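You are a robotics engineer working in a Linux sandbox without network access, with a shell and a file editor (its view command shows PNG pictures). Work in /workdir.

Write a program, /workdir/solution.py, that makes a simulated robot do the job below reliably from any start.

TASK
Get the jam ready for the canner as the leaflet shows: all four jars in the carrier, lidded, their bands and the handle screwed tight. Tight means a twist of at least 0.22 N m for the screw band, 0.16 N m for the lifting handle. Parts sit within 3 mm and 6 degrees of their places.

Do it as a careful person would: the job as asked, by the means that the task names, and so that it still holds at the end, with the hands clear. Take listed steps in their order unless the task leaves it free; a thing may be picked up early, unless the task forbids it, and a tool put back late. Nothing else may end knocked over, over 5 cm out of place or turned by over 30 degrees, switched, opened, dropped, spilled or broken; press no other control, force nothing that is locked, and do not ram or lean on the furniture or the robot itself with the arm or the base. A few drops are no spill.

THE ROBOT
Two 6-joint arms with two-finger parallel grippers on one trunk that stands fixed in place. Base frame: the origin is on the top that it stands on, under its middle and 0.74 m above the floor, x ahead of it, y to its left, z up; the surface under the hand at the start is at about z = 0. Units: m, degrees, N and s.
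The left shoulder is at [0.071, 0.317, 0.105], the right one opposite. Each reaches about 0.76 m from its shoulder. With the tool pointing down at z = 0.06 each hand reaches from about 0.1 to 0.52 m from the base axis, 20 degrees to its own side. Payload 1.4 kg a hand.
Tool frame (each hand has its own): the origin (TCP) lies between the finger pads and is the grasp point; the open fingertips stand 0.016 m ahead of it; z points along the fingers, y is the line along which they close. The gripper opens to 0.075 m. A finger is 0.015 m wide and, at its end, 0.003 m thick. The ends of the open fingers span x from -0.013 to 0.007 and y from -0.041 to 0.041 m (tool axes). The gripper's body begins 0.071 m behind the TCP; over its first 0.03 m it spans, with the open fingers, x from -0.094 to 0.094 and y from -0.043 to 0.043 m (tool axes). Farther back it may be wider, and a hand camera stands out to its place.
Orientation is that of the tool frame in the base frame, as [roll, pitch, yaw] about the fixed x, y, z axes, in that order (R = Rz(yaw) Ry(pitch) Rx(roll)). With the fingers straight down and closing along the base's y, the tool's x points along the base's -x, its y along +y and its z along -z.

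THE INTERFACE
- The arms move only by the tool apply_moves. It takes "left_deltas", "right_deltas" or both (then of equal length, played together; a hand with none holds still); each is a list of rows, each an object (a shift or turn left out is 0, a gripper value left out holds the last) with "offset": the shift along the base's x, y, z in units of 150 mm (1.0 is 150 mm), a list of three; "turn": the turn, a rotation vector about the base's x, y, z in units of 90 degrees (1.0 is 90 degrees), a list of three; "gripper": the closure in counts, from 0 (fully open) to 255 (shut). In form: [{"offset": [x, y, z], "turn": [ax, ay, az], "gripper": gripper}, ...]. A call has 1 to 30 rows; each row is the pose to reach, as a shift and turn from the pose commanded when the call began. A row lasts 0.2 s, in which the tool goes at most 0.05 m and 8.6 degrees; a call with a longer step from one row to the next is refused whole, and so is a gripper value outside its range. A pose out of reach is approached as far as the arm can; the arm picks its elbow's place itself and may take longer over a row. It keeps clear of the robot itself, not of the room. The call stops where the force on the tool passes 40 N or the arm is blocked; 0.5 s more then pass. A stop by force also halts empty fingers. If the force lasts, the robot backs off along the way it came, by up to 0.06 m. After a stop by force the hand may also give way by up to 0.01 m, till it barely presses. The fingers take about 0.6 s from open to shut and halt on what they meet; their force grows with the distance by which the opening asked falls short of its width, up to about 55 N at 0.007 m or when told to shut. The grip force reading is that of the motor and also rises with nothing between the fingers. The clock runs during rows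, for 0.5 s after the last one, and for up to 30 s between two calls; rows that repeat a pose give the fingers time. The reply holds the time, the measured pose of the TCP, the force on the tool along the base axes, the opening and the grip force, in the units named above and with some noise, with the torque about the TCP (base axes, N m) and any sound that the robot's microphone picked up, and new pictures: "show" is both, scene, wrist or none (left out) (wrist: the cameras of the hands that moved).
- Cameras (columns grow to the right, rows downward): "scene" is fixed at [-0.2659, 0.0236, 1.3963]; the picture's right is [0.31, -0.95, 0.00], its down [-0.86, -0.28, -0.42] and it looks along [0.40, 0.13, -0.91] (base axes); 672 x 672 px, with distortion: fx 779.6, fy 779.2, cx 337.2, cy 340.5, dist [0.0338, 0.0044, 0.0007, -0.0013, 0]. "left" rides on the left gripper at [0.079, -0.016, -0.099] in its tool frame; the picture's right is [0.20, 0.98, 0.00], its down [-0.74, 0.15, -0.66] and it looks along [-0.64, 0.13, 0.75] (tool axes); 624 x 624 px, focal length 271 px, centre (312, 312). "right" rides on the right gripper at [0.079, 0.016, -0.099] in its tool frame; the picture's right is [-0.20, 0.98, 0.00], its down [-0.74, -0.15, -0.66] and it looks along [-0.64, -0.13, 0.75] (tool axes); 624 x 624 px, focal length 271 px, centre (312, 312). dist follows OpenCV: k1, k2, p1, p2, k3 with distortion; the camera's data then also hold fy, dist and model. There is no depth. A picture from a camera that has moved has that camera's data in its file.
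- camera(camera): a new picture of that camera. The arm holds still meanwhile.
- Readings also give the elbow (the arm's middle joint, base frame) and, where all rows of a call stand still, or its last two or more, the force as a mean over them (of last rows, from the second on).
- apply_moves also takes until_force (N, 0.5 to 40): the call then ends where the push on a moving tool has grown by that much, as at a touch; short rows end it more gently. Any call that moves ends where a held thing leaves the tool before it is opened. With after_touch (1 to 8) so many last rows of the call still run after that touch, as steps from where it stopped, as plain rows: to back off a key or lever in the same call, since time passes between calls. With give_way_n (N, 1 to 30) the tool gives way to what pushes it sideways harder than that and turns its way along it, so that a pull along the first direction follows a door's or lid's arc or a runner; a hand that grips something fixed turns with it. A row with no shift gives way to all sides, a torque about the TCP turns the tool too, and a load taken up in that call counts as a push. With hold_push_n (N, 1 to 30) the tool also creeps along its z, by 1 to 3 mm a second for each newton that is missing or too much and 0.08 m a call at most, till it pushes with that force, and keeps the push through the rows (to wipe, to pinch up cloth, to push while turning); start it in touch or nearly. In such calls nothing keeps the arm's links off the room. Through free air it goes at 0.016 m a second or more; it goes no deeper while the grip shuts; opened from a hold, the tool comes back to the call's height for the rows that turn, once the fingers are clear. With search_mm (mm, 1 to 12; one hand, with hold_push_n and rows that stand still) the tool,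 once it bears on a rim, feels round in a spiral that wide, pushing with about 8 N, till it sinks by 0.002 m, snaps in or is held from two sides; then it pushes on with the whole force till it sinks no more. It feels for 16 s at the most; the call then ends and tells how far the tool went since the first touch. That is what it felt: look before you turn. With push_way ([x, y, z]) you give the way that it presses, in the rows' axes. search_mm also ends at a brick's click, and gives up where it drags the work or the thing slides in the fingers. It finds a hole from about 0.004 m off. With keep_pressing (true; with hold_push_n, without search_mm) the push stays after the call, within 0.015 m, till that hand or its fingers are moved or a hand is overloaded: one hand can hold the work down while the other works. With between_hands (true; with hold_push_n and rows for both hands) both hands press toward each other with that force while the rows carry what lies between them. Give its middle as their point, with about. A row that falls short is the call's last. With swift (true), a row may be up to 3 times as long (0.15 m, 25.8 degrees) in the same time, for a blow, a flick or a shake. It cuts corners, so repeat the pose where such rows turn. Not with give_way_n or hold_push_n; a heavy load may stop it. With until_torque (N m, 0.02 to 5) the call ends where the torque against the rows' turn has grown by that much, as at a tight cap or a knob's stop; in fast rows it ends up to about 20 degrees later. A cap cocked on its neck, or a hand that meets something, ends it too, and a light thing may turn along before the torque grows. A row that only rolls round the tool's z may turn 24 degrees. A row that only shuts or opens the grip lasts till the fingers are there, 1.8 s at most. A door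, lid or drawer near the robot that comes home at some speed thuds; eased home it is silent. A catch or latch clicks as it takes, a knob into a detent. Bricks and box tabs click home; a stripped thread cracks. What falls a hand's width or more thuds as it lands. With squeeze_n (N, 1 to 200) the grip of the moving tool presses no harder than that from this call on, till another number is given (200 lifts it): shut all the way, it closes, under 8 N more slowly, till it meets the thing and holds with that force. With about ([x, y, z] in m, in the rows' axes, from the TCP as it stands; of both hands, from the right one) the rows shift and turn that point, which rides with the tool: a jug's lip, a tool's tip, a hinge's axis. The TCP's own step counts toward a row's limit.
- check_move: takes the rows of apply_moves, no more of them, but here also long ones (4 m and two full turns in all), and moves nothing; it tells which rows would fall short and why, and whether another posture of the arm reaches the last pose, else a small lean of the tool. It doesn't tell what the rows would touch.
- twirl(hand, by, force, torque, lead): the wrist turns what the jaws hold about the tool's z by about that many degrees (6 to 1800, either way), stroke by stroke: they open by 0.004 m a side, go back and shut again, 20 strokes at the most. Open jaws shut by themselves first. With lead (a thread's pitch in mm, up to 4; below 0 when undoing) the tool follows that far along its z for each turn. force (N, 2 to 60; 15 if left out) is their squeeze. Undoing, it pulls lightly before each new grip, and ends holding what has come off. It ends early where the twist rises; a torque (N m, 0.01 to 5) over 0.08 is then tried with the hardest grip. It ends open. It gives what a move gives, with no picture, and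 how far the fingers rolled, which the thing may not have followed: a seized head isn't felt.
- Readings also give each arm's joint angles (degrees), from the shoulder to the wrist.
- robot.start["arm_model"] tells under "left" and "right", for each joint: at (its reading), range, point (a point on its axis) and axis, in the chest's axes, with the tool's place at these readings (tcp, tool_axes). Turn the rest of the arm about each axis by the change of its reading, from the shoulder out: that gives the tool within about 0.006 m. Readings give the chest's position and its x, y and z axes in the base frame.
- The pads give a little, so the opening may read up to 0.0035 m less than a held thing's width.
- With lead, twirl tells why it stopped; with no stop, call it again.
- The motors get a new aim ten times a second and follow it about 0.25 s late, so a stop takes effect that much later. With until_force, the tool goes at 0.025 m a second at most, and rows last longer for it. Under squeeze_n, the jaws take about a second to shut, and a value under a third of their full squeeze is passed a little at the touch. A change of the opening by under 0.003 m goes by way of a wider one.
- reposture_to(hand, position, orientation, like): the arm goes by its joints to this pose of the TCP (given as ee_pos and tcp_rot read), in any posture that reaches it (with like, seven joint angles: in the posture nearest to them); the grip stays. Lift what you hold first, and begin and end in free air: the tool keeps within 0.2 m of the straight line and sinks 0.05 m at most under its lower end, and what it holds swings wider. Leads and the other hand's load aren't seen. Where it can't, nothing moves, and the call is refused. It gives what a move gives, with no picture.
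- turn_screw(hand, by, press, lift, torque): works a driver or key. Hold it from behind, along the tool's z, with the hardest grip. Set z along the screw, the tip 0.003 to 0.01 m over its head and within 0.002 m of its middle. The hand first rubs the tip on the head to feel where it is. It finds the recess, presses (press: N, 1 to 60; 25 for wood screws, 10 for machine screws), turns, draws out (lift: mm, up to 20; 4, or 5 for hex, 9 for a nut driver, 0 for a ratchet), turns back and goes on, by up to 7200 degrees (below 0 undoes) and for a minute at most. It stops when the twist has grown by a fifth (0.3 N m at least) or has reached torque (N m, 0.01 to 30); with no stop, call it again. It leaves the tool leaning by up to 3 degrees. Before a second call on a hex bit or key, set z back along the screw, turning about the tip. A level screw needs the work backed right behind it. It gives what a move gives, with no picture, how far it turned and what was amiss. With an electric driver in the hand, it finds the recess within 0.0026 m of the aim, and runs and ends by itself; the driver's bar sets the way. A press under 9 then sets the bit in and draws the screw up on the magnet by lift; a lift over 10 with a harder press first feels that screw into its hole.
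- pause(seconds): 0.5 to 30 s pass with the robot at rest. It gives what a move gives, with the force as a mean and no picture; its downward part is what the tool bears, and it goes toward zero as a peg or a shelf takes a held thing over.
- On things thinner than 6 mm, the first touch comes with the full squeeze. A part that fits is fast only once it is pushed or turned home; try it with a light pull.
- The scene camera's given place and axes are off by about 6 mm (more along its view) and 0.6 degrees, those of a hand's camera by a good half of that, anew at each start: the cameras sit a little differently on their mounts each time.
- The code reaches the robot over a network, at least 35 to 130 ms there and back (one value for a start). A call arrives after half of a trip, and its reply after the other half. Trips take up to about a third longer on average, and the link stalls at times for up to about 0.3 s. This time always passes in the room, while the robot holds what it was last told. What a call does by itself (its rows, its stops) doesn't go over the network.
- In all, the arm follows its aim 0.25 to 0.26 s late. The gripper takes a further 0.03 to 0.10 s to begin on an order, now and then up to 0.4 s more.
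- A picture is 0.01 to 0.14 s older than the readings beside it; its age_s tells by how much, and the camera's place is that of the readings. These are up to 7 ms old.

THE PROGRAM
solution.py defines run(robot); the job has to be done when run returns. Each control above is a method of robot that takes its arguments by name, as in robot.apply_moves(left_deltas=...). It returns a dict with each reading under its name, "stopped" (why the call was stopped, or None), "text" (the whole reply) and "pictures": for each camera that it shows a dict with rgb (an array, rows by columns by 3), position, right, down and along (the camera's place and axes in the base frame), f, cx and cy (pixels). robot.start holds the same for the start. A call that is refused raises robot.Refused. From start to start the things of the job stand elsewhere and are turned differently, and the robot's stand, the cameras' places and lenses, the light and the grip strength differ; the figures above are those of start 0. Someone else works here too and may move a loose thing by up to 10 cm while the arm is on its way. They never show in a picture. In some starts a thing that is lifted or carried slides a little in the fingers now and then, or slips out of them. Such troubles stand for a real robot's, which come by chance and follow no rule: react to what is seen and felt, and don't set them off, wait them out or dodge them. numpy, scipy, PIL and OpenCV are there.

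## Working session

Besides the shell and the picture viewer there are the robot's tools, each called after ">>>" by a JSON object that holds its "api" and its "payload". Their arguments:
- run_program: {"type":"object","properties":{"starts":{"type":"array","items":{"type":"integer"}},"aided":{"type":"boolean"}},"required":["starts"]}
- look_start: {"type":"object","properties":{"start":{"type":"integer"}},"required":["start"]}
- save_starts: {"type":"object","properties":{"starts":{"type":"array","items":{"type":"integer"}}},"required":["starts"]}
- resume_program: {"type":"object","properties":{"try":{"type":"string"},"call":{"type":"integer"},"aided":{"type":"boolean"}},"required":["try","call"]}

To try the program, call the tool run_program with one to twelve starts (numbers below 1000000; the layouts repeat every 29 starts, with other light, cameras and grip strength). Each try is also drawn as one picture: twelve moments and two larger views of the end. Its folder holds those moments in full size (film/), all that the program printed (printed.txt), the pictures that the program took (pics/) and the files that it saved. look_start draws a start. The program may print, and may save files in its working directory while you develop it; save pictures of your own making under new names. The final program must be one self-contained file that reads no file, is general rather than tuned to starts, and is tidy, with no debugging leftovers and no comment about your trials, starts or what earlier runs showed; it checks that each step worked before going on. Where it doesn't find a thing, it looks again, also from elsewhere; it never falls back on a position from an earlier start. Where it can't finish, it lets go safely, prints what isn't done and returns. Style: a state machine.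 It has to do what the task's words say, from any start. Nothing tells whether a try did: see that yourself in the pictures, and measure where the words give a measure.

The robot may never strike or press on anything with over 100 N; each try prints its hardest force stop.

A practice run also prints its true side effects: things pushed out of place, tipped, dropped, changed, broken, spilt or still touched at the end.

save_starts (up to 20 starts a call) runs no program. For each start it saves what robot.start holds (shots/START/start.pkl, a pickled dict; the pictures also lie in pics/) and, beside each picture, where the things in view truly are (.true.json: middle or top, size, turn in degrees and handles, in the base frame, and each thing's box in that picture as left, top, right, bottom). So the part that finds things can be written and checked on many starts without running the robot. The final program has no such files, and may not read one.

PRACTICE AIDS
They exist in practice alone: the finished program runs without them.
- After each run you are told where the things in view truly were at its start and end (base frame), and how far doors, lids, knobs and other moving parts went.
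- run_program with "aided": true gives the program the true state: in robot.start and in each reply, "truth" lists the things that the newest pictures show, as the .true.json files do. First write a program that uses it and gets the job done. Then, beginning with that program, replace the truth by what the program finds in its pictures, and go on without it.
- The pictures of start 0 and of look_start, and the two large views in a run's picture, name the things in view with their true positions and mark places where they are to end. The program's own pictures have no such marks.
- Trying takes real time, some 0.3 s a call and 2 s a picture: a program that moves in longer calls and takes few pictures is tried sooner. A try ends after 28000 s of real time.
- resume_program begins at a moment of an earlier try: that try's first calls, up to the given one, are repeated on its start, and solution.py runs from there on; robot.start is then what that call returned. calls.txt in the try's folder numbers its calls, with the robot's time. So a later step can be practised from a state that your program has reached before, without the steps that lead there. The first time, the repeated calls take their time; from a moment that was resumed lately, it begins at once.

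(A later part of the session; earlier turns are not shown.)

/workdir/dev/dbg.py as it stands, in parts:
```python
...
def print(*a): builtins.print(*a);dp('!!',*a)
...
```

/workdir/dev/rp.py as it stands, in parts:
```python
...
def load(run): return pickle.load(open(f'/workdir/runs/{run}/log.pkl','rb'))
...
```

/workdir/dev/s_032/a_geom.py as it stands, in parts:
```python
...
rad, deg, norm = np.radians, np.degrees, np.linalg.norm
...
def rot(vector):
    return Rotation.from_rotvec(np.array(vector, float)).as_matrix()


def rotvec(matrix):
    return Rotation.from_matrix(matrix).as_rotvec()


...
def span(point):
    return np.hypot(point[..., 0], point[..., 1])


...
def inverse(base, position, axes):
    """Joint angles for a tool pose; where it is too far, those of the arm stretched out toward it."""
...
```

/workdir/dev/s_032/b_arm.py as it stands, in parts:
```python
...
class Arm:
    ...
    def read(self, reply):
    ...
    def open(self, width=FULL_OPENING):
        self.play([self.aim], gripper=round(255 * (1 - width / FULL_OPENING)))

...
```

```bash
cd /workdir/dev; cat /tmp/q.py; cat > /tmp/q2.py <<'P'
import sys,pickle,numpy as np
sys.path.insert(0,'/workdir/dev')
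src=open('/workdir/dev/s/a_geom.py').read()
exec(src)
np.set_printoptions(precision=1,suppress=True,linewidth=220)
run,lo,hi,name=sys.argv[1],int(sys.argv[2]),int(sys.argv[3]),sys.argv[4]
log,_=pickle.load(open(f'/workdir/runs/{run}/log.pkl','rb'))
base=np.array([.06,.3*(1 if name=='left' else -1),0])
aim=None
def rd(o):
    ax=Rotation.from_euler('xyz',o[name+'_tcp_rot'],degrees=True).as_matrix();return np.array(o[name+'_ee_pos']),ax
P=None
for i,(n,k,o) in enumerate(log,1):
    if name+'_ee_pos' not in o: continue
    p,ax=rd(o);q=inverse(base,p,ax)
    if P is None: P=(p,ax)
    rows=k.get(name+'_deltas')
    aims=[]
    if rows:
        for r in rows: aims.append((P[0]+.15*np.array(r['offset']),rot(np.array(r['turn'])*rad(90))@P[1]))
        P=aims[-1]
    if n=='reposture_to' and k['hand']==name: P=(p,ax)
    if lo<=i<=hi:
        print(i,n,'q',deg(q),'F',np.array(o[name+'_ft_force']),'M',o[name+'_moment'],o.get('stopped'))
        if '-v' in sys.argv:
            for a in aims: print('      aim-q',deg(inverse(base,*a)-q))
        elif aims: print('      aim-q',deg(inverse(base,*aims[-1])-q),len(aims))
P
python /tmp/q2.py 032_start69 380 386 right -v;  python /tmp/q2.py 032_start69 532 538 left -v
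```

```text
import sys,pickle;import numpy as np
np.set_printoptions(precision=1,suppress=True,linewidth=200)
exec(open('/workdir/dev/s/a_geom.py').read())
run,lo,hi=sys.argv[1],int(sys.argv[2]),int(sys.argv[3])
L,V=pickle.load(open(f'/workdir/runs/{run}/log.pkl','rb'))
for c,(n,k,o) in enumerate(L,1):
    if lo<=c<=hi:
        h=k.get('hand') or next((x.split('_')[0] for x in k if x.endswith('_deltas')),None)
        if not h: continue
        b=np.array([.06,.3*(1 if h=='left' else -1),0]);R=Rotation.from_euler('xyz',o[h+'_tcp_rot'],degrees=True).as_matrix();p=np.array(o[h+'_ee_pos']);q=inverse(b,p,R)
        print(c,n,h,len(k.get(h+'_deltas',[])),'p',p*1e3,'r%.0f'%(span(p-b)*1e3),'q',deg(q),'m %.1f'%margin(q),'w',o[h+'_grip_width'],'F',o[h+'_ft_force'],o['stopped'] or '')
380 apply_moves q [29.2 37.  65.7 53.2 19.4 43.6] F [-16.2   6.3  23.6] M [0.2, 1.06, 0.2] None
      aim-q [ -4.5   9.1  -1.3 -14.3 -20.7  12.4]
      aim-q [ -4.6   8.1   0.8 -14.4 -22.7   8.8]
      aim-q [ -4.6   7.1   2.6 -14.4 -24.8   5.2]
381 apply_moves q [29.9 34.5 70.3 48.  15.2 33.4] F [-14.4   9.3  23.1] M [0.37, 0.97, 0.21] None
      aim-q [ -5.3   8.8  -0.1  -8.9 -22.6  12. ]
      aim-q [ -5.3   8.1   1.5  -8.4 -24.5   8.5]
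      aim-q [ -5.2   7.4   2.9  -7.7 -26.5   5.1]
382 apply_moves q [30.8 32.9 73.1 44.7 10.2 23.3] F [-13.9  11.7  23. ] M [0.58, 0.92, 0.22] None
      aim-q [ -6.1   9.    0.   -2.2 -23.3  11.7]
      aim-q [ -6.    7.8   2.7  -2.4 -25.1   8.4]
      aim-q [ -5.9   7.4   3.7  -1.2 -27.    5.1]
383 apply_moves q [31.7 32.1 74.8 43.1  5.3 13.8] F [-11.5  14.6  21.9] M [0.7, 0.6, 0.24] None
      aim-q [ -6.5  10.1   1.6   3.2 -23.8  11.3]
      aim-q [ -6.3   7.5   3.9   3.3 -25.5   8. ]
      aim-q [ -6.1   7.3   4.5   5.  -27.2   4.8]
384 apply_moves q [33.  31.3 74.9 42.2  0.9  3.3] F [-0.6  0.7  3.1] M [-0.1, 0.01, -0.06] stopped in row 3 (right hand): the arm was blocked; the commanded pose is now the measured one
      aim-q [ -7.2  10.2   3.9   8.7 -24.4  12.1]
      aim-q [ -6.8  10.1   5.8   9.4 -25.9   8.9]
      aim-q [ -6.5   7.8   6.1  11.5 -27.4   5.7]
385 reposture_to q [33.2 31.2 74.9 42.1  1.1  3.2] F [0.8 0.7 2.9] M [-0.05, 0.01, 0.01] None
386 reposture_to q [33.1 31.2 74.9 42.1  1.2  3.2] F [0.4 1.9 1.9] M [-0.08, 0.04, -0.01] None
532 apply_moves q [-25.1  34.3  69.2  51.6 -16.7 -32.1] F [1.1 0.5 0.4] M [0.04, 0.07, 0.04] None
      aim-q [ 0.1  4.5  3.9  6.1  1.6 -0.8]
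      aim-q [ 0.1  3.2  3.   4.5  1.  -0.8]
      aim-q [ 0.1  1.8  2.1  2.9  0.5 -0.8]
      aim-q [ 0.2  0.4  1.1  1.3  0.  -0.8]
      aim-q [ 0.2 -0.9  0.2 -0.3 -0.5 -0.8]
533 apply_moves q [-25.1  34.2  69.3  51.6 -16.6 -32.1] F [-0.6 -0.8 -0.5] M [0.06, 0.03, 0.02] None
      aim-q [ 0.2 -0.9  0.2 -0.2 -0.6 -0.9]
534 apply_moves q [-30.4  32.4  72.3  48.1   8.4  15.4] F [-3.1  2.1 -1.5] M [-0.07, -0.02, -0.03] None
      aim-q [  4.1  -0.2  -0.9   0.9 -21.3 -40.7]
      aim-q [  3.5  -1.    0.6  -0.9 -18.2 -34.5]
      aim-q [  2.9  -1.6   1.6  -2.1 -15.  -28.4]
      aim-q [  2.3  -1.9   2.2  -2.8 -11.7 -22.4]
      aim-q [  1.6  -2.    2.3  -2.9  -8.3 -16.3]
      aim-q [  1.   -1.8   0.5  -1.1  -5.  -10.3]
      aim-q [ 0.4  0.9 -0.3 -0.2 -1.7 -4.2]
      aim-q [-0.2  1.6 -1.5  1.3  1.4  1.9]
535 apply_moves q [-30.3  32.3  72.4  48.1   8.8  16.1] F [-0.4  0.   0.6] M [-0.04, -0.01, 0.03] None
      aim-q [-0.1  0.  -0.1 -0.1 -0.4 -0.6]
      aim-q [-0.1  0.  -0.1 -0.1 -0.4 -0.6]
536 apply_moves q [-30.   33.6  70.2  50.3   9.3  16.5] F [-0.3  0.   2.2] M [-0.05, -0.04, 0.01] stopped in row 6 (left hand): the arm was blocked; the commanded pose is now the measured one
      aim-q [ 0.1  0.3  1.5  0.5  1.2 -0.7]
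      aim-q [ 0.6  1.8  0.9  3.3  3.4 -0.2]
      aim-q [ 1.6  3.1  2.   6.7  6.4 -1.3]
      aim-q [ 2.6  4.4  3.1 10.1  9.3 -2.3]
      aim-q [ 3.5  5.8  4.2 13.5 12.3 -3.4]
      aim-q [ 4.5  7.1  5.3 16.9 15.2 -4.4]
537 reposture_to q [-30.1  33.5  70.3  50.1   9.2  16.6] F [ 0.2 -0.7  1.4] M [0.0, -0.03, 0.0] None
538 reposture_to q [-30.1  33.5  70.3  50.1   9.2  16.6] F [ 0.8 -1.   1.2] M [-0.03, -0.03, 0.0] None
```

```bash
cd /workdir/dev; cat > /tmp/q3.py <<'P'
import sys,pickle,glob,numpy as np
src=open('/workdir/dev/s/a_geom.py').read()
exec(src)
np.set_printoptions(precision=1,suppress=True,linewidth=220)
R=[]
for run in sorted(glob.glob('/workdir/runs/*_start*')):
  try: log,_=pickle.load(open(f'{run}/log.pkl','rb'))
  except Exception as e: continue
  if int(run.split('/')[-1][:3])<18: continue
  for name in ('left','right'):
    base=np.array([.06,.3*(1 if name=='left' else -1),0])
    def rd(o):
        ax=Rotation.from_euler('xyz',o[name+'_tcp_rot'],degrees=True).as_matrix();return np.array(o[name+'_ee_pos']),ax
    P=None;prev=None
    for i,(n,k,o) in enumerate(log,1):
        if name+'_ee_pos' not in o: continue
        p,ax=rd(o)
        if P is None: P=(p,ax);prev=(p,ax)
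        rows=k.get(name+'_deltas')
        if rows:
            aims=[(P[0]+.15*np.array(r['offset']),rot(np.array(r['turn'])*rad(90))@P[1]) for r in rows[-1:]]
            st=o.get('stopped')
            if st and 'row' in st:
                rr=int(st.split('row ')[1].split()[0]);r=rows[rr-1];aims=[(P[0]+.15*np.array(r['offset']),rot(np.array(r['turn'])*rad(90))@P[1])]
            P=aims[-1]
            d=norm(P[0]-p)
            if d>.04 or st:
                R.append((run.split('/')[-1],i,name,d,deg(norm(rotvec(P[1]@ax.T))),deg(inverse(base,*P)-inverse(base,p,ax)),norm(o[name+'_ft_force']),st,span(p-base),(P[0]-p)))
        if n=='reposture_to' and k['hand']==name or o.get('stopped'): P=(p,ax)
pickle.dump(R,open('/tmp/R.pkl','wb'))
print(len(R))
for r in R:
    if r[7]: print(r[0],r[1],r[2],'d %.0f ang %.0f'%(r[3]*1e3,r[4]),r[5],'r %.0f'%(r[8]*1e3),r[9]*1e3,r[7][:70])
print()
for r in sorted([r for r in R if not r[7]],key=lambda r:-r[3])[:25]: print(r[0],r[1],r[2],'d %.0f ang %.0f'%(r[3]*1e3,r[4]),r[5],'F %.0f r %.0f'%(r[6],r[8]*1e3),r[9]*1e3)
P
python /tmp/q3.py
```

```text
13246
023_start0 379 left d 93 ang 74 [  6.9 -10.9  10.5   3.5  -5.3  66.2] r 362 [-87.7 -10.4  30.7] stopped in row 4 (left hand): the force on the tool passed its limit a
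024_start0 250 left d 109 ang 56 [  3.4 -15.9  11.    9.9  23.7  48.3] r 366 [-54.9  88.5  33.6] stopped in row 1 (left hand): the arm was blocked; the commanded pose 
024_start0 448 left d 172 ang 43 [ 0.3  8.9  9.3 24.5 -1.3 -3.5] r 420 [-149.5   50.2  -67.4] stopped in row 1 (left hand): the arm was blocked; the commanded pose 
024_start0 461 left d 172 ang 43 [ 0.5  9.1  9.2 24.7 -1.7 -4.9] r 420 [-149.6   51.5  -67.3] stopped in row 1 (left hand): the arm was blocked; the commanded pose 
024_start10 398 left d 160 ang 18 [  6.  -16.5  12.4  23.4  -1.5  -6.9] r 391 [-136.2   75.6   37.5] stopped in row 3 (left hand): the arm was blocked; the commanded pose 
024_start11 292 left d 100 ang 8 [ -0.7  11.7   4.8 -11.1  -3.9  -3.5] r 403 [  0.3 -17.2 -98.8] stopped in row 3 (left hand): the arm was blocked; the commanded pose 
024_start11 225 right d 113 ang 7 [ -0.1  12.7   4.8 -12.   -2.2  -3.9] r 434 [  12.7    5.6 -112.1] stopped in row 3 (right hand): the arm was blocked; the commanded pose
024_start11 361 right d 163 ang 32 [ 3.4 13.   6.6 10.2  9.  -3.4] r 495 [-107.1   -8.2 -122.4] stopped in row 5 (right hand): the arm was blocked; the commanded pose
024_start11 376 right d 134 ang 25 [ 2.6 11.7  5.6  6.4  6.6 -0.9] r 500 [ -76.5   -1.1 -109.8] stopped in row 5 (right hand): the arm was blocked; the commanded pose
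024_start11 381 right d 134 ang 25 [ 2.6 11.8  5.7  6.3  5.7 -0.5] r 500 [ -75.4   -3.5 -111.1] stopped in row 5 (right hand): the arm was blocked; the commanded pose
024_start4 62 left d 102 ang 29 [-10.5 -21.8  -4.4   0.   -0.8  -0.9] r 198 [  6.4 -37.3  94.3] stopped in row 8 (left hand): the held thing left the tool; the comman
024_start5 229 right d 102 ang 7 [ -0.3  11.7   4.9 -11.3   0.7  -4.2] r 417 [   6.2    9.3 -100.9] stopped in row 3 (right hand): the arm was blocked; the commanded pose
024_start5 283 right d 156 ang 32 [ 3.7 11.6  7.8 11.1  6.4 -2.8] r 488 [-109.1  -18.1 -109.3] stopped in row 5 (right hand): the arm was blocked; the commanded pose
024_start5 289 right d 131 ang 27 [ 2.7  8.1  9.7  6.3  4.5 -5.9] r 490 [-87.9 -15.3 -95.3] stopped in row 1 (right hand): the arm was blocked; the commanded pose
024_start5 299 right d 169 ang 36 [ 4.  11.2  8.2 14.6  8.1 -5.2] r 487 [-128.5  -24.9 -107.1] stopped in row 3 (right hand): the arm was blocked; the commanded pose
024_start5 311 right d 168 ang 36 [ 3.6 12.5  6.8 14.8  9.4 -5.6] r 486 [-124.7  -22.7 -111. ] stopped in row 3 (right hand): the arm was blocked; the commanded pose
024_start7 241 left d 95 ang 6 [  8.  -14.6  18.1  -0.6  -0.3 -13.6] r 395 [-28.5  90.3   2.6] stopped in row 3 (left hand): the arm was blocked; the commanded pose 
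024_start7 367 left d 139 ang 33 [-2.8 11.2  7.4 13.1 -7.5  0.5] r 412 [-112.7   -3.2  -80.9] stopped in row 3 (left hand): the arm was blocked; the commanded pose 
026_start5 172 right d 179 ang 46 [ 5.1  7.7  8.8 23.1 20.  -5.9] r 487 [-170.7   -6.   -54.3] stopped in row 10 (right hand): the arm was blocked; the commanded pos
026_start5 177 right d 177 ang 45 [ 5.8  7.3  7.1 23.5 19.5 -6.7] r 485 [-170.9   -2.3  -47.4] stopped in row 9 (right hand): the arm was blocked; the commanded pose
026_start5 182 right d 177 ang 45 [ 5.6  8.   8.1 22.7 18.7 -6.5] r 485 [-167.9   -4.3  -54.4] stopped in row 10 (right hand): the arm was blocked; the commanded pos
026_start5 187 right d 175 ang 44 [ 5.7  8.3  7.7 21.3 18.6 -6.8] r 485 [-164.9   -0.9  -57.7] stopped in row 9 (right hand): the arm was blocked; the commanded pose
027_start5 4 right d 138 ang 34 [ 3.5  7.4  5.  17.8 13.  -4.4] r 487 [-123.8   -6.9  -61. ] stopped in row 7 (right hand): the arm was blocked; the commanded pose
027_start5 15 right d 183 ang 40 [ 8.3  9.5  5.3  5.6 30.7 -8.1] r 488 [-152.7   74.5  -69.3] stopped in row 4 (right hand): the arm was blocked; the commanded pose
027_start5 33 right d 153 ang 32 [  4.4   6.3   1.1 -30.9  19.3  -7.9] r 492 [ 21.  151.2  -8.5] stopped in row 4 (right hand): the arm was blocked; the commanded pose
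029_start5 11 right d 163 ang 40 [ 4.5  9.5  6.6 19.1 15.  -4.5] r 486 [-144.5   -7.8  -74.1] stopped in row 10 (right hand): the arm was blocked; the commanded pos
029_start5 28 right d 173 ang 44 [ 5.4  7.4  7.6 22.2 18.6 -6.1] r 484 [-164.4   -3.4  -53.1] stopped in row 3 (right hand): the arm was blocked; the commanded pose
030_start5 14 right d 169 ang 38 [ 6.6  8.4  6.7 12.9 23.5 -5.8] r 486 [-151.5   32.5  -68.5] stopped in row 10 (right hand): the arm was blocked; the commanded pos
031_start18 68 left d 111 ang 29 [ -8.3 -16.4  -0.6 -10.2   0.9  -2.6] r 285 [ 38.5 -34.7  97.9] stopped in row 8 (left hand): the held thing left the tool; the comman
031_start18 92 left d 41 ang 3 [-4.8  8.  -6.5 -2.1  0.9  2.2] r 192 [ 34.5 -22.7  -0.2] stopped in row 8 (left hand): the held thing left the tool; the comman
031_start18 194 right d 42 ang 9 [ 7.7  2.8 -4.3  0.9 -0.9  1.1] r 309 [-5.1 41.4  3.9] stopped in row 7 (right hand): the held thing left the tool; the comma
031_start20 400 left d 106 ang 27 [  6.8 -22.6   7.9 -11.7  -0.2  -0.9] r 342 [22.5 34.3 97.3] stopped in row 9 (left hand): the held thing left the tool; the comman
031_start22 123 left d 111 ang 26 [  5.3 -28.   28.8 -26.7   2.4  -1.9] r 481 [40.8 36.6 96.9] stopped in row 8 (left hand): the held thing left the tool; the comman
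031_start34 515 left d 136 ang 33 [ 3.8  6.2  5.9 16.3 14.7 -4.2] r 450 [-59.6 110.7 -51.1] stopped in row 6 (left hand): the arm was blocked; the commanded pose 
031_start34 521 left d 173 ang 40 [ 6.9  7.1  7.7 17.8 19.9 -9. ] r 449 [-64.4 151.2 -54.4] stopped in row 3 (left hand): the arm was blocked; the commanded pose 
031_start34 407 right d 138 ang 33 [ 4.1  6.9  5.3 17.  13.1 -3.8] r 488 [-124.7   -3.   -59.2] stopped in row 6 (right hand): the arm was blocked; the commanded pose
031_start34 413 right d 175 ang 41 [ 7.3  7.6  6.4 18.3 19.5 -8.5] r 487 [-164.5   17.   -58.7] stopped in row 3 (right hand): the arm was blocked; the commanded pose
031_start34 419 right d 169 ang 39 [ 6.9  7.2  6.7 17.2 18.4 -8. ] r 486 [-156.8   16.2  -60.2] stopped in row 3 (right hand): the arm was blocked; the commanded pose
031_start34 439 right d 164 ang 38 [ 6.5  7.1  6.7 16.7 17.4 -7.9] r 487 [-151.1   13.9  -60.9] stopped in row 3 (right hand): the arm was blocked; the commanded pose
032_start12 129 left d 99 ang 26 [-12.2 -12.6  -6.9  11.7  25.3  10.8] r 267 [-22.1  23.1  93.2] stopped in row 16 (left hand): the held thing left the tool; the comma
032_start12 219 left d 42 ang 8 [ 7.3 -2.8  3.  -1.2  0.5  0.8] r 324 [ 2.1 42.2  1.9] stopped in row 17 (left hand): the held thing left the tool; the comma
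032_start69 536 left d 148 ang 34 [ 4.5  7.1  5.3 16.9 15.2 -4.4] r 485 [-56.5 120.3 -65.5] stopped in row 6 (left hand): the arm was blocked; the commanded pose 
032_start69 543 left d 183 ang 40 [ 7.9  7.4  6.7 16.6 20.5 -9.5] r 485 [-52.9 161.3 -68.5] stopped in row 3 (left hand): the arm was blocked; the commanded pose 
032_start69 549 left d 135 ang 31 [ 3.8  6.3  4.9 15.5 13.9 -3.8] r 486 [-52.5 108.3 -61.9] stopped in row 5 (left hand): the arm was blocked; the commanded pose 
032_start69 556 left d 174 ang 38 [ 7.   7.1  6.8 16.  18.9 -8.8] r 485 [-53.9 150.4 -69.8] stopped in row 3 (left hand): the arm was blocked; the commanded pose 
032_start69 562 left d 125 ang 29 [ 3.6  6.   4.1 14.3 12.8 -3.6] r 485 [-46.  100.2 -59.2] stopped in row 5 (left hand): the arm was blocked; the commanded pose 
032_start69 569 left d 164 ang 36 [ 6.2  6.7  6.2 15.3 17.7 -8.4] r 486 [-51.4 139.4 -68.7] stopped in row 3 (left hand): the arm was blocked; the commanded pose 
032_start69 384 right d 179 ang 40 [ -6.5   7.8   6.1  11.5 -27.4   5.7] r 498 [ -15.1 -160.8  -76. ] stopped in row 3 (right hand): the arm was blocked; the commanded pose
032_start69 397 right d 187 ang 43 [ -6.1   9.2   6.8  17.2 -24.6   4.2] r 497 [ -42.4 -162.6  -82.7] stopped in row 3 (right hand): the arm was blocked; the commanded pose
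032_start69 410 right d 184 ang 42 [ -5.7   9.1   6.8  17.2 -23.2   4. ] r 498 [ -45.3 -157.2  -83.6] stopped in row 3 (right hand): the arm was blocked; the commanded pose
032_start69 423 right d 180 ang 41 [ -5.6   8.9   6.8  17.1 -21.7   3.9] r 499 [ -46.1 -152.6  -84.6] stopped in row 3 (right hand): the arm was blocked; the commanded pose
032_start69 436 right d 178 ang 40 [ -5.3   9.    6.7  17.  -20.8   3.6] r 499 [ -47.  -148.1  -86.6] stopped in row 3 (right hand): the arm was blocked; the commanded pose
032_start69 449 right d 170 ang 38 [ -4.9   8.6   6.4  16.2 -19.8   3.7] r 499 [ -45.  -140.7  -84.9] stopped in row 3 (right hand): the arm was blocked; the commanded pose
032_start69 462 right d 164 ang 37 [ -4.6   8.1   5.9  16.  -18.7   3.1] r 501 [ -44.1 -134.2  -82.8] stopped in row 3 (right hand): the arm was blocked; the commanded pose
032_start69 476 right d 163 ang 38 [ -4.    8.    6.   19.2 -15.8   2.8] r 499 [ -59.3 -130.4  -78.6] stopped in row 3 (right hand): the arm was blocked; the commanded pose

024_start11 371 right d 178 ang 35 [ -0.2  -0.5  34.1  -8.4  18.9 -12.3] F 5 r 491 [-123.6  -18.8 -126.5]
032_start76 318 left d 178 ang 37 [  6.1 -18.1   1.6  29.7 -31.5   5.4] F 35 r 262 [-142.5  -35.6  100.2]
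031_start24 400 left d 177 ang 38 [  0.3 -18.8  19.1  12.9 -29.8  14.4] F 33 r 409 [-158.4  -52.1   60.5]
031_start22 397 left d 175 ang 43 [ -5.3   8.5   7.6  18.  -24.4   4.4] F 35 r 390 [-147.5  -76.2  -54.5]
031_start14 472 left d 174 ang 32 [  3.7 -23.   18.5   8.5  21.6 -23.9] F 32 r 393 [-84.6 137.6  65.3]
031_start14 486 left d 173 ang 31 [  3.8 -22.5  17.8   9.   21.4 -22.9] F 34 r 393 [-83.7 136.5  65.7]
032_start71 374 left d 172 ang 36 [  7.2 -18.4  -0.9  31.4 -30.8   6.5] F 32 r 265 [ -93.5 -111.2   91.6]
031_start14 321 left d 171 ang 36 [  5.4 -19.7   4.   25.5 -30.7   9.9] F 35 r 277 [-135.5  -48.6   93.2]
032_start66 255 left d 171 ang 34 [  4.4 -20.7   5.   25.1 -29.   10.9] F 32 r 302 [-143.1  -39.7   84.4]
031_start15 331 left d 170 ang 35 [  6.  -20.2   3.3  27.8 -30.5   6.8] F 32 r 274 [-146.1   -9.4   86.7]
031_start15 409 left d 170 ang 35 [  5.7 -20.    3.1  27.6 -30.1   8.1] F 34 r 272 [-134.7  -57.1   86.7]
032_start71 231 left d 170 ang 36 [  3.8 -19.    6.7  22.8 -30.3  10.4] F 32 r 329 [-132.1  -69.3   81.3]
031_start15 317 left d 170 ang 35 [  5.8 -20.1   3.2  27.6 -29.9   8.3] F 33 r 273 [-145.6  -10.4   86.8]
032_start62 294 left d 170 ang 36 [  4.6 -19.5   5.8  24.  -30.6  10. ] F 33 r 298 [-146.9   -8.9   84.3]
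032_start62 237 left d 169 ang 36 [  6.4 -19.4   2.1  28.1 -30.6   8. ] F 34 r 265 [-139.8   34.5   89.2]
032_start76 378 left d 169 ang 34 [  1.2 -19.1  11.4  17.2 -28.7  12.7] F 34 r 349 [-137.5  -61.8   77.1]
031_start20 271 left d 169 ang 32 [  1.2 -23.2   6.9  22.4 -26.5  13.9] F 34 r 303 [-153.1   -6.2   70.5]
024_start11 370 right d 169 ang 33 [-0.9 -0.3 31.9 -7.2 20.1 -6.1] F 3 r 493 [-114.9  -19.7 -121.7]
031_start36 480 left d 168 ang 32 [  4.4 -21.4  24.    0.9  22.4 -23.6] F 30 r 456 [-53.7 151.9  49. ]
024_start0 460 left d 168 ang 43 [ 0.3 10.2  8.  25.2 -0.8 -2.2] F 31 r 411 [-148.7   50.5  -60.7]
031_start22 475 left d 168 ang 41 [ 6.5  7.1  7.5 18.3 20.3 -8.9] F 32 r 435 [-89.3 135.8 -43.6]
024_start0 458 left d 168 ang 42 [ 0.3  8.5  9.4 23.9 -2.3 -3.3] F 34 r 411 [-149.4   50.6  -58.6]
032_start69 267 left d 168 ang 37 [  0.5 -18.2  16.4  11.6 -30.9  13.7] F 32 r 391 [-154.2   -6.6   66.7]
031_start36 494 left d 168 ang 32 [  4.3 -21.2  23.8   1.   22.5 -23.3] F 31 r 455 [-53.5 151.7  48.9]
031_start15 492 left d 168 ang 35 [  1.5 -19.1  13.7  15.3 -30.   12. ] F 33 r 364 [-140.6  -60.9   68.8]
```

```bash
cd /workdir/dev; sed -i 's/if P is None: P=(p,ax);prev=(p,ax)/if P is None: P=(p,ax);continue/' /tmp/q3.py; sed -i 's/if P is None: P=(p,ax)$/if P is None: P=(p,ax);continue/' /tmp/q2.py; python /tmp/q3.py > /tmp/o.txt; grep -A30 '^$' /tmp/o.txt; cat > /tmp/q4.py <<'P'
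import pickle,numpy as np
np.set_printoptions(precision=1,suppress=True,linewidth=220)
R=pickle.load(open('/tmp/R.pkl','rb'))
print('far, unblocked')
for r in sorted([r for r in R if not r[7] and r[8]>.47 and r[6]>10],key=lambda r:-r[3])[:40]: print(r[0],r[1],r[2],'d %.0f ang %.0f'%(r[3]*1e3,r[4]),r[5],'F %.0f r %.0f'%(r[6],r[8]*1e3),r[9]*1e3)
P
python /tmp/q4.py
```

```text
024_start11 371 right d 178 ang 35 [ -0.2  -0.5  34.1  -8.4  18.9 -12.3] F 5 r 491 [-123.6  -18.8 -126.5]
031_start22 397 left d 175 ang 43 [ -5.3   8.5   7.6  18.  -24.4   4.4] F 35 r 390 [-147.5  -76.2  -54.5]
031_start24 400 left d 169 ang 47 [ -4.9  10.    6.9  23.8 -22.1   4.6] F 33 r 409 [-157.6  -52.1  -32.5]
024_start11 370 right d 169 ang 33 [-0.9 -0.3 31.9 -7.2 20.1 -6.1] F 3 r 493 [-114.9  -19.7 -121.7]
024_start0 460 left d 168 ang 43 [ 0.3 10.2  8.  25.2 -0.8 -2.2] F 31 r 411 [-148.7   50.5  -60.7]
031_start22 475 left d 168 ang 41 [ 6.5  7.1  7.5 18.3 20.3 -8.9] F 32 r 435 [-89.3 135.8 -43.6]
024_start0 458 left d 168 ang 42 [ 0.3  8.5  9.4 23.9 -2.3 -3.3] F 34 r 411 [-149.4   50.6  -58.6]
031_start36 480 left d 168 ang 40 [ 7.3  8.2  5.4 19.1 19.5 -8.2] F 30 r 456 [-52.9 151.9 -48.2]
024_start0 447 left d 168 ang 43 [ 0.1 10.1  7.9 25.3 -0.5 -0.9] F 32 r 412 [-148.6   49.2  -60.6]
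031_start36 494 left d 168 ang 41 [ 7.3  8.5  5.  19.3 19.6 -7.9] F 31 r 455 [-52.7 151.7 -48.4]
028_start5 21 right d 167 ang 39 [ 5.5  9.   7.1 15.  21.2 -5.2] F 32 r 481 [-151.5   12.2  -69.4]
031_start22 489 left d 167 ang 40 [ 6.8  6.8  8.  17.4 19.7 -8.5] F 33 r 434 [-87.5 135.2 -43.7]
024_start0 459 left d 167 ang 41 [ 0.3  8.1  9.4 23.6 -1.6 -2.9] F 32 r 411 [-147.7   50.3  -58.6]
024_start0 445 left d 165 ang 42 [-0.3  9.4  8.3 23.9 -1.4 -0.9] F 31 r 413 [-145.6   46.6  -60.7]
027_start5 14 right d 164 ang 36 [ 6.8  8.9  5.1  6.6 27.1 -6.9] F 32 r 485 [-139.8   55.6  -65.9]
031_start14 472 left d 164 ang 41 [ 6.9  7.   8.  18.3 19.6 -9.1] F 32 r 393 [-83.8 137.6 -31.7]
024_start0 457 left d 164 ang 41 [ 0.3  8.3  9.2 23.  -3.  -3.9] F 32 r 411 [-145.3   49.1  -58.1]
024_start0 446 left d 164 ang 40 [-0.   7.8  9.4 23.  -1.1 -1.1] F 32 r 412 [-145.3   47.5  -58.8]
028_start5 12 right d 164 ang 41 [ 4.2  8.2  7.6 20.5 15.3 -4.8] F 30 r 482 [-149.9  -15.7  -63.4]
031_start24 399 left d 163 ang 44 [ -5.2  10.    6.2  19.  -24.6   4.4] F 33 r 409 [-143.5  -64.9  -42.8]
031_start14 486 left d 163 ang 41 [ 7.   7.4  7.3 18.9 19.4 -8.1] F 34 r 393 [-82.9 136.5 -31.4]
031_start22 396 left d 163 ang 39 [ -5.3   8.2   7.9  10.5 -25.9   4.7] F 37 r 392 [-123.2  -84.7  -64.1]
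032_start69 396 right d 162 ang 36 [ -5.6   7.    5.8  10.5 -25.9   3.4] F 29 r 492 [ -15.9 -145.7  -68.7]
024_start0 456 left d 162 ang 41 [ 0.3  8.   9.6 22.1 -3.5 -3.4] F 34 r 412 [-143.4   48.1  -57.2]
031_start36 481 left d 161 ang 36 [ 7.6  8.4  4.7 13.6 20.9 -8.2] F 31 r 457 [-30.5 148.1 -56.4]
far, unblocked
028_start5 21 right d 167 ang 39 [ 5.5  9.   7.1 15.  21.2 -5.2] F 32 r 481 [-151.5   12.2  -69.4]
027_start5 14 right d 164 ang 36 [ 6.8  8.9  5.1  6.6 27.1 -6.9] F 32 r 485 [-139.8   55.6  -65.9]
028_start5 12 right d 164 ang 41 [ 4.2  8.2  7.6 20.5 15.3 -4.8] F 30 r 482 [-149.9  -15.7  -63.4]
032_start69 396 right d 162 ang 36 [ -5.6   7.    5.8  10.5 -25.9   3.4] F 29 r 492 [ -15.9 -145.7  -68.7]
032_start69 409 right d 160 ang 36 [ -5.5   7.1   6.   10.7 -24.3   3.1] F 27 r 494 [ -19.5 -142.1  -71.9]
028_start5 11 right d 158 ang 39 [ 3.9  8.8  7.1 19.  14.1 -4.3] F 29 r 482 [-141.2  -16.   -68.1]
032_start69 383 right d 157 ang 34 [ -6.1   7.3   4.5   5.  -27.2   4.8] F 29 r 495 [  11.4 -141.5  -67.6]
030_start5 39 right d 156 ang 37 [ 5.7  8.1  5.6 13.1 22.6 -5.6] F 29 r 481 [-141.8   27.   -59.7]
028_start5 20 right d 156 ang 36 [ 5.   8.2  6.7 13.7 19.6 -4.7] F 29 r 482 [-139.4   12.7  -68.8]
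032_start69 422 right d 155 ang 34 [ -5.2   6.8   5.8  10.8 -23.    3.3] F 27 r 494 [ -20.5 -136.6  -70.9]
027_start5 13 right d 155 ang 34 [ 6.2  8.5  5.1  6.6 24.8 -6.4] F 30 r 484 [-130.9   49.8  -66.5]
031_start34 425 right d 154 ang 36 [ 6.   6.6  6.1 16.4 16.3 -7.8] F 28 r 483 [-143.6    9.9  -54. ]
024_start5 310 right d 151 ang 32 [ 3.4  9.   8.1 13.3  7.9 -5.9] F 32 r 482 [-118.6  -25.1  -90.4]
032_start69 395 right d 151 ang 33 [ -5.6   7.    4.7   5.1 -26.2   4.2] F 28 r 495 [   9.  -134.8  -67.9]
030_start5 4 right d 151 ang 33 [ 5.8  8.2  5.2  7.3 23.9 -5.6] F 29 r 483 [-127.6   44.8  -66.6]
024_start5 298 right d 150 ang 33 [ 3.6  9.8  7.3 13.7  6.5 -4.6] F 31 r 483 [-116.3  -25.2  -91.8]
032_start69 435 right d 150 ang 33 [ -4.9   6.6   5.6  10.8 -22.2   2.8] F 26 r 494 [ -20.6 -131.2  -70.1]
030_start5 40 right d 149 ang 31 [ 6.9  7.3  5.6  6.6 19.8 -9.6] F 31 r 482 [-126.9   45.8  -63.5]
024_start5 309 right d 149 ang 32 [ 3.3  8.9  8.2 12.9  7.2 -5.8] F 31 r 482 [-116.5  -25.5  -89.4]
031_start34 445 right d 149 ang 35 [ 5.7  6.6  5.6 16.1 15.1 -8.6] F 26 r 483 [-138.1    8.6  -54.8]
028_start5 10 right d 149 ang 36 [ 3.5  8.4  7.  17.1 12.9 -3.9] F 27 r 483 [-130.   -14.2  -70.7]
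030_start5 5 right d 149 ang 29 [ 6.9  8.5  4.7  1.8 21.5 -8.4] F 32 r 487 [-113.8   63.1  -71.6]
032_start69 408 right d 148 ang 32 [ -5.4   6.8   4.9   5.5 -25.    3.3] F 28 r 496 [   4.6 -131.3  -69.2]
031_start34 426 right d 148 ang 32 [ 6.5  7.   5.4 11.8 16.9 -8. ] F 27 r 484 [-132.6   26.4  -61.3]
032_start69 382 right d 148 ang 31 [ -5.9   7.4   3.7  -1.2 -27.    5.1] F 29 r 498 [  37.9 -127.3  -66. ]
031_start34 427 right d 147 ang 29 [ 6.6  8.3  5.6  5.8 17.6 -8. ] F 32 r 486 [-119.3   41.2  -75.2]
024_start5 308 right d 147 ang 32 [ 3.4  9.2  7.4 13.1  6.3 -5.7] F 31 r 483 [-113.9  -24.8  -88.8]
030_start5 19 right d 146 ang 32 [ 5.9  7.6  4.6  8.3 22.4 -6.4] F 28 r 484 [-126.    43.7  -60.7]
032_start69 475 right d 146 ang 33 [ -4.1   7.1   5.2  14.3 -17.4   2.3] F 22 r 495 [ -38.4 -120.9  -72.2]
030_start5 20 right d 146 ang 28 [ 6.8  8.5  4.3  2.7 20.4 -8.5] F 31 r 488 [-112.4   59.9  -70.6]
032_start69 576 left d 145 ang 32 [ 5.6  6.3  5.1 13.7 15.5 -8.1] F 24 r 479 [-43.4 124.1 -61.3]
032_start69 421 right d 145 ang 31 [ -5.2   6.8   4.7   6.  -23.6   3.5] F 27 r 497 [   2.4 -126.8  -70.2]
032_start69 590 left d 144 ang 31 [ 5.8  6.2  5.3 13.3 15.  -7.9] F 26 r 478 [-43.  123.6 -61.2]
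027_start5 12 right d 144 ang 31 [ 5.6  8.5  4.5  5.9 22.7 -5.7] F 29 r 485 [-118.    47.4  -68.4]
027_start5 24 right d 144 ang 30 [  6.2   6.8   2.1 -12.9  27.4  -7.5] F 30 r 493 [-68.5 122.  -35.7]
030_start5 41 right d 144 ang 27 [ 6.8  8.4  4.5  1.6 19.7 -9.4] F 32 r 484 [-109.2   61.3  -70.5]
024_start5 297 right d 144 ang 31 [ 3.6  9.3  7.4 12.4  5.5 -4.4] F 31 r 484 [-109.9  -22.7  -89.7]
028_start5 19 right d 144 ang 33 [ 4.6  7.4  6.3 12.4 17.9 -4.3] F 26 r 482 [-127.2   13.1  -65.2]
032_start69 448 right d 143 ang 32 [ -4.6   6.5   4.7  10.9 -21.1   3. ] F 26 r 494 [ -19.  -125.1  -67.4]
031_start34 447 right d 143 ang 28 [ 6.3  8.3  5.4  5.6 16.5 -8.6] F 31 r 486 [-113.9   39.8  -76.4]
```

```bash
cd /workdir/dev; python /tmp/q2.py 032_start69 547 578 left -v | grep -v "^5[0-9]* reposture" | cut -c1-170; python - <<'P'
import pickle
L,_=pickle.load(open('/workdir/runs/032_start69/log.pkl','rb'))
print(L[535][2]['text']);print(L[561][2]['text'])
P
```

```text
547 apply_moves q [-30.3  33.1  71.3  48.7   8.8  15.8] F [-3.2  3.2 -0.7] M [0.0, -0.05, -0.05] None
      aim-q [-0.   0.5  0.2 -0.4 -1.2 -2.4]
      aim-q [-0.4  1.  -0.7  0.7  0.9  1.6]
548 apply_moves q [-30.2  33.   71.4  48.8   9.   16.3] F [-1.4  0.6  0. ] M [-0.04, -0.03, 0.03] None
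      aim-q [-0.3  0.1 -0.2 -0.2 -0.3 -0.3]
      aim-q [-0.3  0.1 -0.2 -0.2 -0.3 -0.3]
549 apply_moves q [-29.9  33.8  70.1  50.3   9.3  16.5] F [-1.  -0.2  3.1] M [-0.09, -0.03, -0.03] stopped in row 5 (left hand): the arm was blocked; the commanded pose i
      aim-q [0.3 1.4 0.9 2.9 3.1 0. ]
      aim-q [ 1.1  2.7  1.9  6.   5.8 -0.9]
      aim-q [ 2.   3.9  2.9  9.2  8.5 -1.9]
      aim-q [ 2.9  5.1  3.9 12.3 11.2 -2.9]
      aim-q [ 3.8  6.3  4.9 15.5 13.9 -3.8]
552 apply_moves q [-30.1  33.7  70.2  50.1   9.3  16.5] F [ 0.9 -1.1  1. ] M [-0.01, 0.01, 0.0] None
      aim-q [ 0.  0. -0.  0. -0. -0.]
553 apply_moves q [-30.3  33.6  71.2  49.4   9.1  16.9] F [ 3.5 -2.1  0.6] M [0.06, 0.04, -0.05] None
      aim-q [-0.4 -1.9  1.1 -1.6 -0.7  0.5]
554 apply_moves q [-30.3  33.5  71.2  49.2   9.2  16.9] F [-0.4  0.2  0.3] M [-0.06, -0.03, -0.01] None
      aim-q [-0.2 -0.   0.1 -0.  -0.2  0.1]
      aim-q [-0.2 -0.   0.1 -0.  -0.2  0.1]
555 apply_moves q [-29.8  33.2  72.4  49.2  10.   16.3] F [  0.8 -10.6  13.9] M [-0.73, 0.13, -0.05] None
      aim-q [ 0.2 -0.3  0.9  1.6  1.5 -1.2]
      aim-q [ 1.1  0.8  1.9  4.6  4.1 -2.1]
      aim-q [ 1.9  2.   2.8  7.6  6.6 -3.1]
      aim-q [ 2.8  3.2  3.8 10.6  9.2 -4. ]
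      aim-q [ 3.6  4.3  4.7 13.7 11.8 -4.9]
556 apply_moves q [-29.3  31.9  74.5  45.8   5.8   8.1] F [-0.3 -0.6  3.3] M [0.06, -0.01, 0.02] stopped in row 3 (left hand): the arm was blocked; the commanded pose is 
      aim-q [ 3.9  6.1  4.8 16.  16.5 -0.7]
      aim-q [ 5.9  6.6  5.9 15.9 17.7 -4.8]
      aim-q [ 7.   7.1  6.8 16.  18.9 -8.8]
559 apply_moves q [-29.5  31.8  74.4  45.7   5.7   8.2] F [ 0.7  0.3 -0.2] M [-0.05, 0.02, 0.02] None
      aim-q [ 0.  -0.   0.  -0.  -0.1  0. ]
560 apply_moves q [-30.3  32.9  71.7  48.3   8.6  15.7] F [-3.7  2.6 -1. ] M [-0.02, 0.0, -0.05] None
      aim-q [-0.   0.7 -0.2 -0.1 -1.  -2.3]
      aim-q [-0.4  1.2 -1.   1.   1.1  1.8]
561 apply_moves q [-30.3  32.9  71.7  48.6   9.   16.3] F [-3.2  3.   0.2] M [-0.07, -0.05, 0.04] None
      aim-q [-0.2 -0.1 -0.1 -0.5 -0.5 -0.4]
      aim-q [-0.2 -0.1 -0.1 -0.5 -0.5 -0.4]
562 apply_moves q [-29.9  33.6  70.6  49.9   9.2  16.7] F [-0.9  0.1  2.3] M [-0.1, 0.04, -0.03] stopped in row 5 (left hand): the arm was blocked; the commanded pose is 
      aim-q [ 0.4  1.6  0.4  2.8  2.9 -0.1]
      aim-q [ 1.2  2.7  1.3  5.7  5.4 -1. ]
      aim-q [ 2.   3.8  2.2  8.6  7.8 -1.9]
      aim-q [ 2.8  4.9  3.1 11.4 10.3 -2.8]
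      aim-q [ 3.6  6.   4.1 14.3 12.8 -3.6]
565 apply_moves q [-30.   33.4  70.7  49.7   9.   16.7] F [ 0.5 -2.2 -0.1] M [-0.02, 0.04, 0.02] None
      aim-q [-0.   0.  -0.1  0.1  0.1  0. ]
566 apply_moves q [-30.3  33.5  71.8  48.7   9.   16.7] F [ 2.5 -0.4  0.7] M [0.02, 0.03, 0.01] None
      aim-q [-0.4 -0.   0.4 -0.8  0.2 -0.1]
567 apply_moves q [-30.1  33.4  71.8  48.4   9.   16.7] F [-0.8  0.2 -0.2] M [-0.02, 0.04, 0.01] None
      aim-q [-0.2 -0.  -0.   0.2 -0.1  0. ]
      aim-q [-0.2 -0.  -0.   0.2 -0.1  0. ]
568 apply_moves q [-29.8  33.7  72.   49.2   9.8  16.4] F [-2.3 -9.2 13.9] M [-0.8, 0.08, -0.05] None
      aim-q [-0.1  0.8  0.8  1.   1.6 -0.6]
      aim-q [ 0.6  1.8  1.7  3.7  4.  -1.4]
      aim-q [ 1.4  2.9  2.5  6.4  6.3 -2.3]
      aim-q [ 2.2  4.   3.4  9.2  8.7 -3.1]
      aim-q [ 2.9  5.   4.3 11.9 11.  -3.9]
569 apply_moves q [-29.   31.9  74.8  45.2   5.1   8.3] F [-0.4 -0.6  3.1] M [0.01, 0.2, -0.07] stopped in row 3 (left hand): the arm was blocked; the commanded pose is n
      aim-q [ 3.2  5.6  4.2 15.1 15.9 -0.5]
      aim-q [ 5.1  6.1  5.3 15.1 16.7 -4.4]
      aim-q [ 6.2  6.7  6.2 15.3 17.7 -8.4]
572 apply_moves q [-29.2  31.9  74.8  45.1   5.    8.4] F [ 0.  -0.1  0.5] M [0.0, 0.0, 0.02] None
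      aim-q [ 0. -0.  0. -0. -0. -0.]
573 apply_moves q [-30.4  32.6  71.8  48.3   8.7  15.7] F [-3.7  2.9 -1.7] M [-0.07, 0.01, -0.03] None
      aim-q [ 0.1  0.9 -0.3 -0.1 -1.1 -2.3]
      aim-q [-0.3  1.4 -1.1  0.9  1.   1.7]
574 apply_moves q [-30.4  32.7  71.8  48.6   9.1  16.2] F [-1.2  1.3 -0.6] M [-0.06, -0.03, 0.01] None
      aim-q [-0.1 -0.2 -0.  -0.5 -0.4 -0.4]
      aim-q [-0.1 -0.2 -0.  -0.5 -0.4 -0.4]
575 apply_moves q [-29.9  34.1  69.9  51.3   9.9  16.2] F [-4.  -7.9 13.1] M [-0.89, -0.21, -0.07] None
      aim-q [0.3 0.9 0.8 1.4 1.1 0.4]
      aim-q [ 1.   1.9  1.6  4.   3.3 -0.4]
      aim-q [ 1.7  2.9  2.4  6.6  5.5 -1.2]
      aim-q [ 2.5  3.9  3.3  9.2  7.7 -2. ]
      aim-q [ 3.2  4.9  4.1 11.8 10.  -2.8]
576 apply_moves q [-28.8  31.9  74.5  47.2   6.2   8.4] F [ -3.8 -15.2  18.7] M [-1.03, 0.2, 0.0] None
      aim-q [ 3.6  5.2  3.1 13.5 14.  -0.2]
      aim-q [ 4.6  5.7  4.2 13.5 14.8 -4.1]
      aim-q [ 5.6  6.3  5.1 13.7 15.5 -8.1]
577 apply_moves q [-27.9  31.4  75.4  46.    1.4  -1. ] F [ -6.  -13.7  21.2] M [-0.91, 0.34, 0.05] None
      aim-q [ 4.8  8.8  3.7 12.1 19.  -1.9]
      aim-q [ 5.4  8.7  5.2 10.2 17.6 -5.1]
      aim-q [ 5.8  6.3  5.   8.5 16.3 -8.3]
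578 apply_moves q [-26.8  32.1  73.9  46.5  -4.  -10.9] F [-12.  -10.6  22.4] M [-1.15, 0.26, 0.06] None
      aim-q [ 5.   7.9  4.8  6.3 20.1 -1.6]
      aim-q [ 5.3  8.   4.3  6.1 18.6 -4.8]
      aim-q [ 5.6  8.1  3.8  4.8 17.  -8.1]
time: 1207.2
left_ee_pos: [0.4875, 0.0699, 0.0903]
left_tcp_rot: [179.0, 27.4, 168.4]
left_ft_force: [-0.3, 0.0, 2.2]
left_moment: [-0.05, -0.04, 0.01]
left_grip_width: 0.0501
left_finger_force: 56.8
left_joint angles: [30.0, 33.6, 0.0, 70.2, 50.2, 99.3, 16.5]
left_elbow: [0.2041, 0.2172, 0.3249]
right_ee_pos: [0.1617, -0.5254, 0.2465]
right_tcp_rot: [-177.4, 26.5, 118.4]
right_ft_force: [0.1, 0.5, 0.6]
right_moment: [-0.01, -0.06, 0.0]
right_grip_width: 0.0701
right_finger_force: 0.1
right_joint angles: [-64.4, -13.9, 0.0, 89.3, 77.9, 91.4, -2.4]
right_elbow: [0.041, -0.2609, 0.3609]
left joints allow a turn about the tool's z of: [140.0, -100.0]
chest position: [-0.0, 0.0001, 0.1051]
chest axes: [[1.0, 0.0001, 0.0001], [-0.0001, 1.0, 0.0], [-0.0001, 0.0, 1.0]]
stops so far: 9
stopped in row 6 (left hand): the arm was blocked; the commanded pose is now the measured one
time: 1238.5
left_ee_pos: [0.4876, 0.0701, 0.0888]
left_tcp_rot: [179.2, 27.4, 168.7]
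left_ft_force: [-0.9, 0.1, 2.3]
left_moment: [-0.1, 0.04, -0.03]
left_grip_width: 0.0506
left_finger_force: 57.3
left_joint angles: [29.9, 33.5, 0.0, 70.7, 49.8, 99.2, 16.7]
left_elbow: [0.204, 0.2169, 0.3251]
right_ee_pos: [0.1619, -0.525, 0.2465]
right_tcp_rot: [-177.4, 26.5, 118.4]
right_ft_force: [-0.3, 0.6, -0.6]
right_moment: [-0.03, -0.05, 0.02]
right_grip_width: 0.0701
right_finger_force: 0.0
right_joint angles: [-64.3, -13.9, 0.0, 89.3, 77.9, 91.4, -2.4]
right_elbow: [0.041, -0.2609, 0.3609]
left joints allow a turn about the tool's z of: [140.0, -100.0]
chest position: [-0.0, 0.0, 0.1051]
chest axes: [[1.0, 0.0001, 0.0001], [-0.0001, 1.0, 0.0], [-0.0001, 0.0, 1.0]]
stops so far: 13
stopped in row 5 (left hand): the arm was blocked; the commanded pose is now the measured one
```

```bash
cd /workdir; ls runs/032_start69 | grep -v snap; tail -5 runs/032_start69/calls.txt; cat runs/032_start69/printed.txt | tail -5; ls dev; cat dev/NOTES* 2>/dev/null | head -80
```

```text
calls.txt
film
film.png
log.pkl
out.txt
pics
printed.txt
solution.py
730 1558.7 s apply_moves
731 1559.7 s apply_moves
732 1561.6 s apply_moves
733 1567.0 s apply_moves
734 1572.0 s apply_moves
tighten: the left arm was stopped: stopped in row 3 (left hand): the arm was blocked; the commanded pose is now the measured one
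tighten: the left arm was stopped: stopped in row 5 (left hand): the arm was blocked; the commanded pose is now the measured one
tighten: the left arm was stopped: stopped in row 3 (left hand): the arm was blocked; the commanded pose is now the measured one
carry: the carrier isn't seen where it was
Not done: a band may not be screwed tight
a1.py
a10.py
a11.py
a12.py
a13.py
a2.py
a3.py
a4.py
a5.py
a6.py
a7.py
a8.py
a9.py
base.py
build.sh
c1.py
c2.py
c3.py
c4.py
c5.py
cal.pkl
cams.pkl
dbg.py
draw.sh
ds.py
e1.py
e10.py
e11.py
e12.py
e13.py
e14.py
e2.py
e3.py
e4.py
e5.py
e6.py
e7.py
e8.py
e9.py
ed.py
exp.py
exp2.py
held.sh
kin.py
kin0.py
lab.py
lay.py
lib.py
mk.sh
mock.py
mock2.py
obs.pkl
p
p1.py
p2.py
p_dbg.py
p_draw.py
p_h2.py
p_h3.py
p_hd.py
p_held.py
p_j.py
p_prior.py
p_sag.py
p_tilt.py
pl1.py
pnp.py
pnp_core.py
rb.py
res.sh
rp.py
rs.py
runs.txt
runs2.txt
s
s_023
s_024
s_030
s_031
s_031pre
s_032
s_032pre
sheet.py
t1.py
t10.py
t11.py
t12.py
t13.py
t14.py
t15.py
t16.py
t17.py
t18.py
t19.py
t2.py
t20.py
t21.py
t22.py
t23.py
t24.py
t25.py
t26.py
t3.py
t4.py
t5.py
t6.py
t7.py
t8.py
t9.py
tw.py
v1.py
v2.py
v3.py
vs.py
w1.py
w2.py
w3.py
x.py
xr.py
y.py
```

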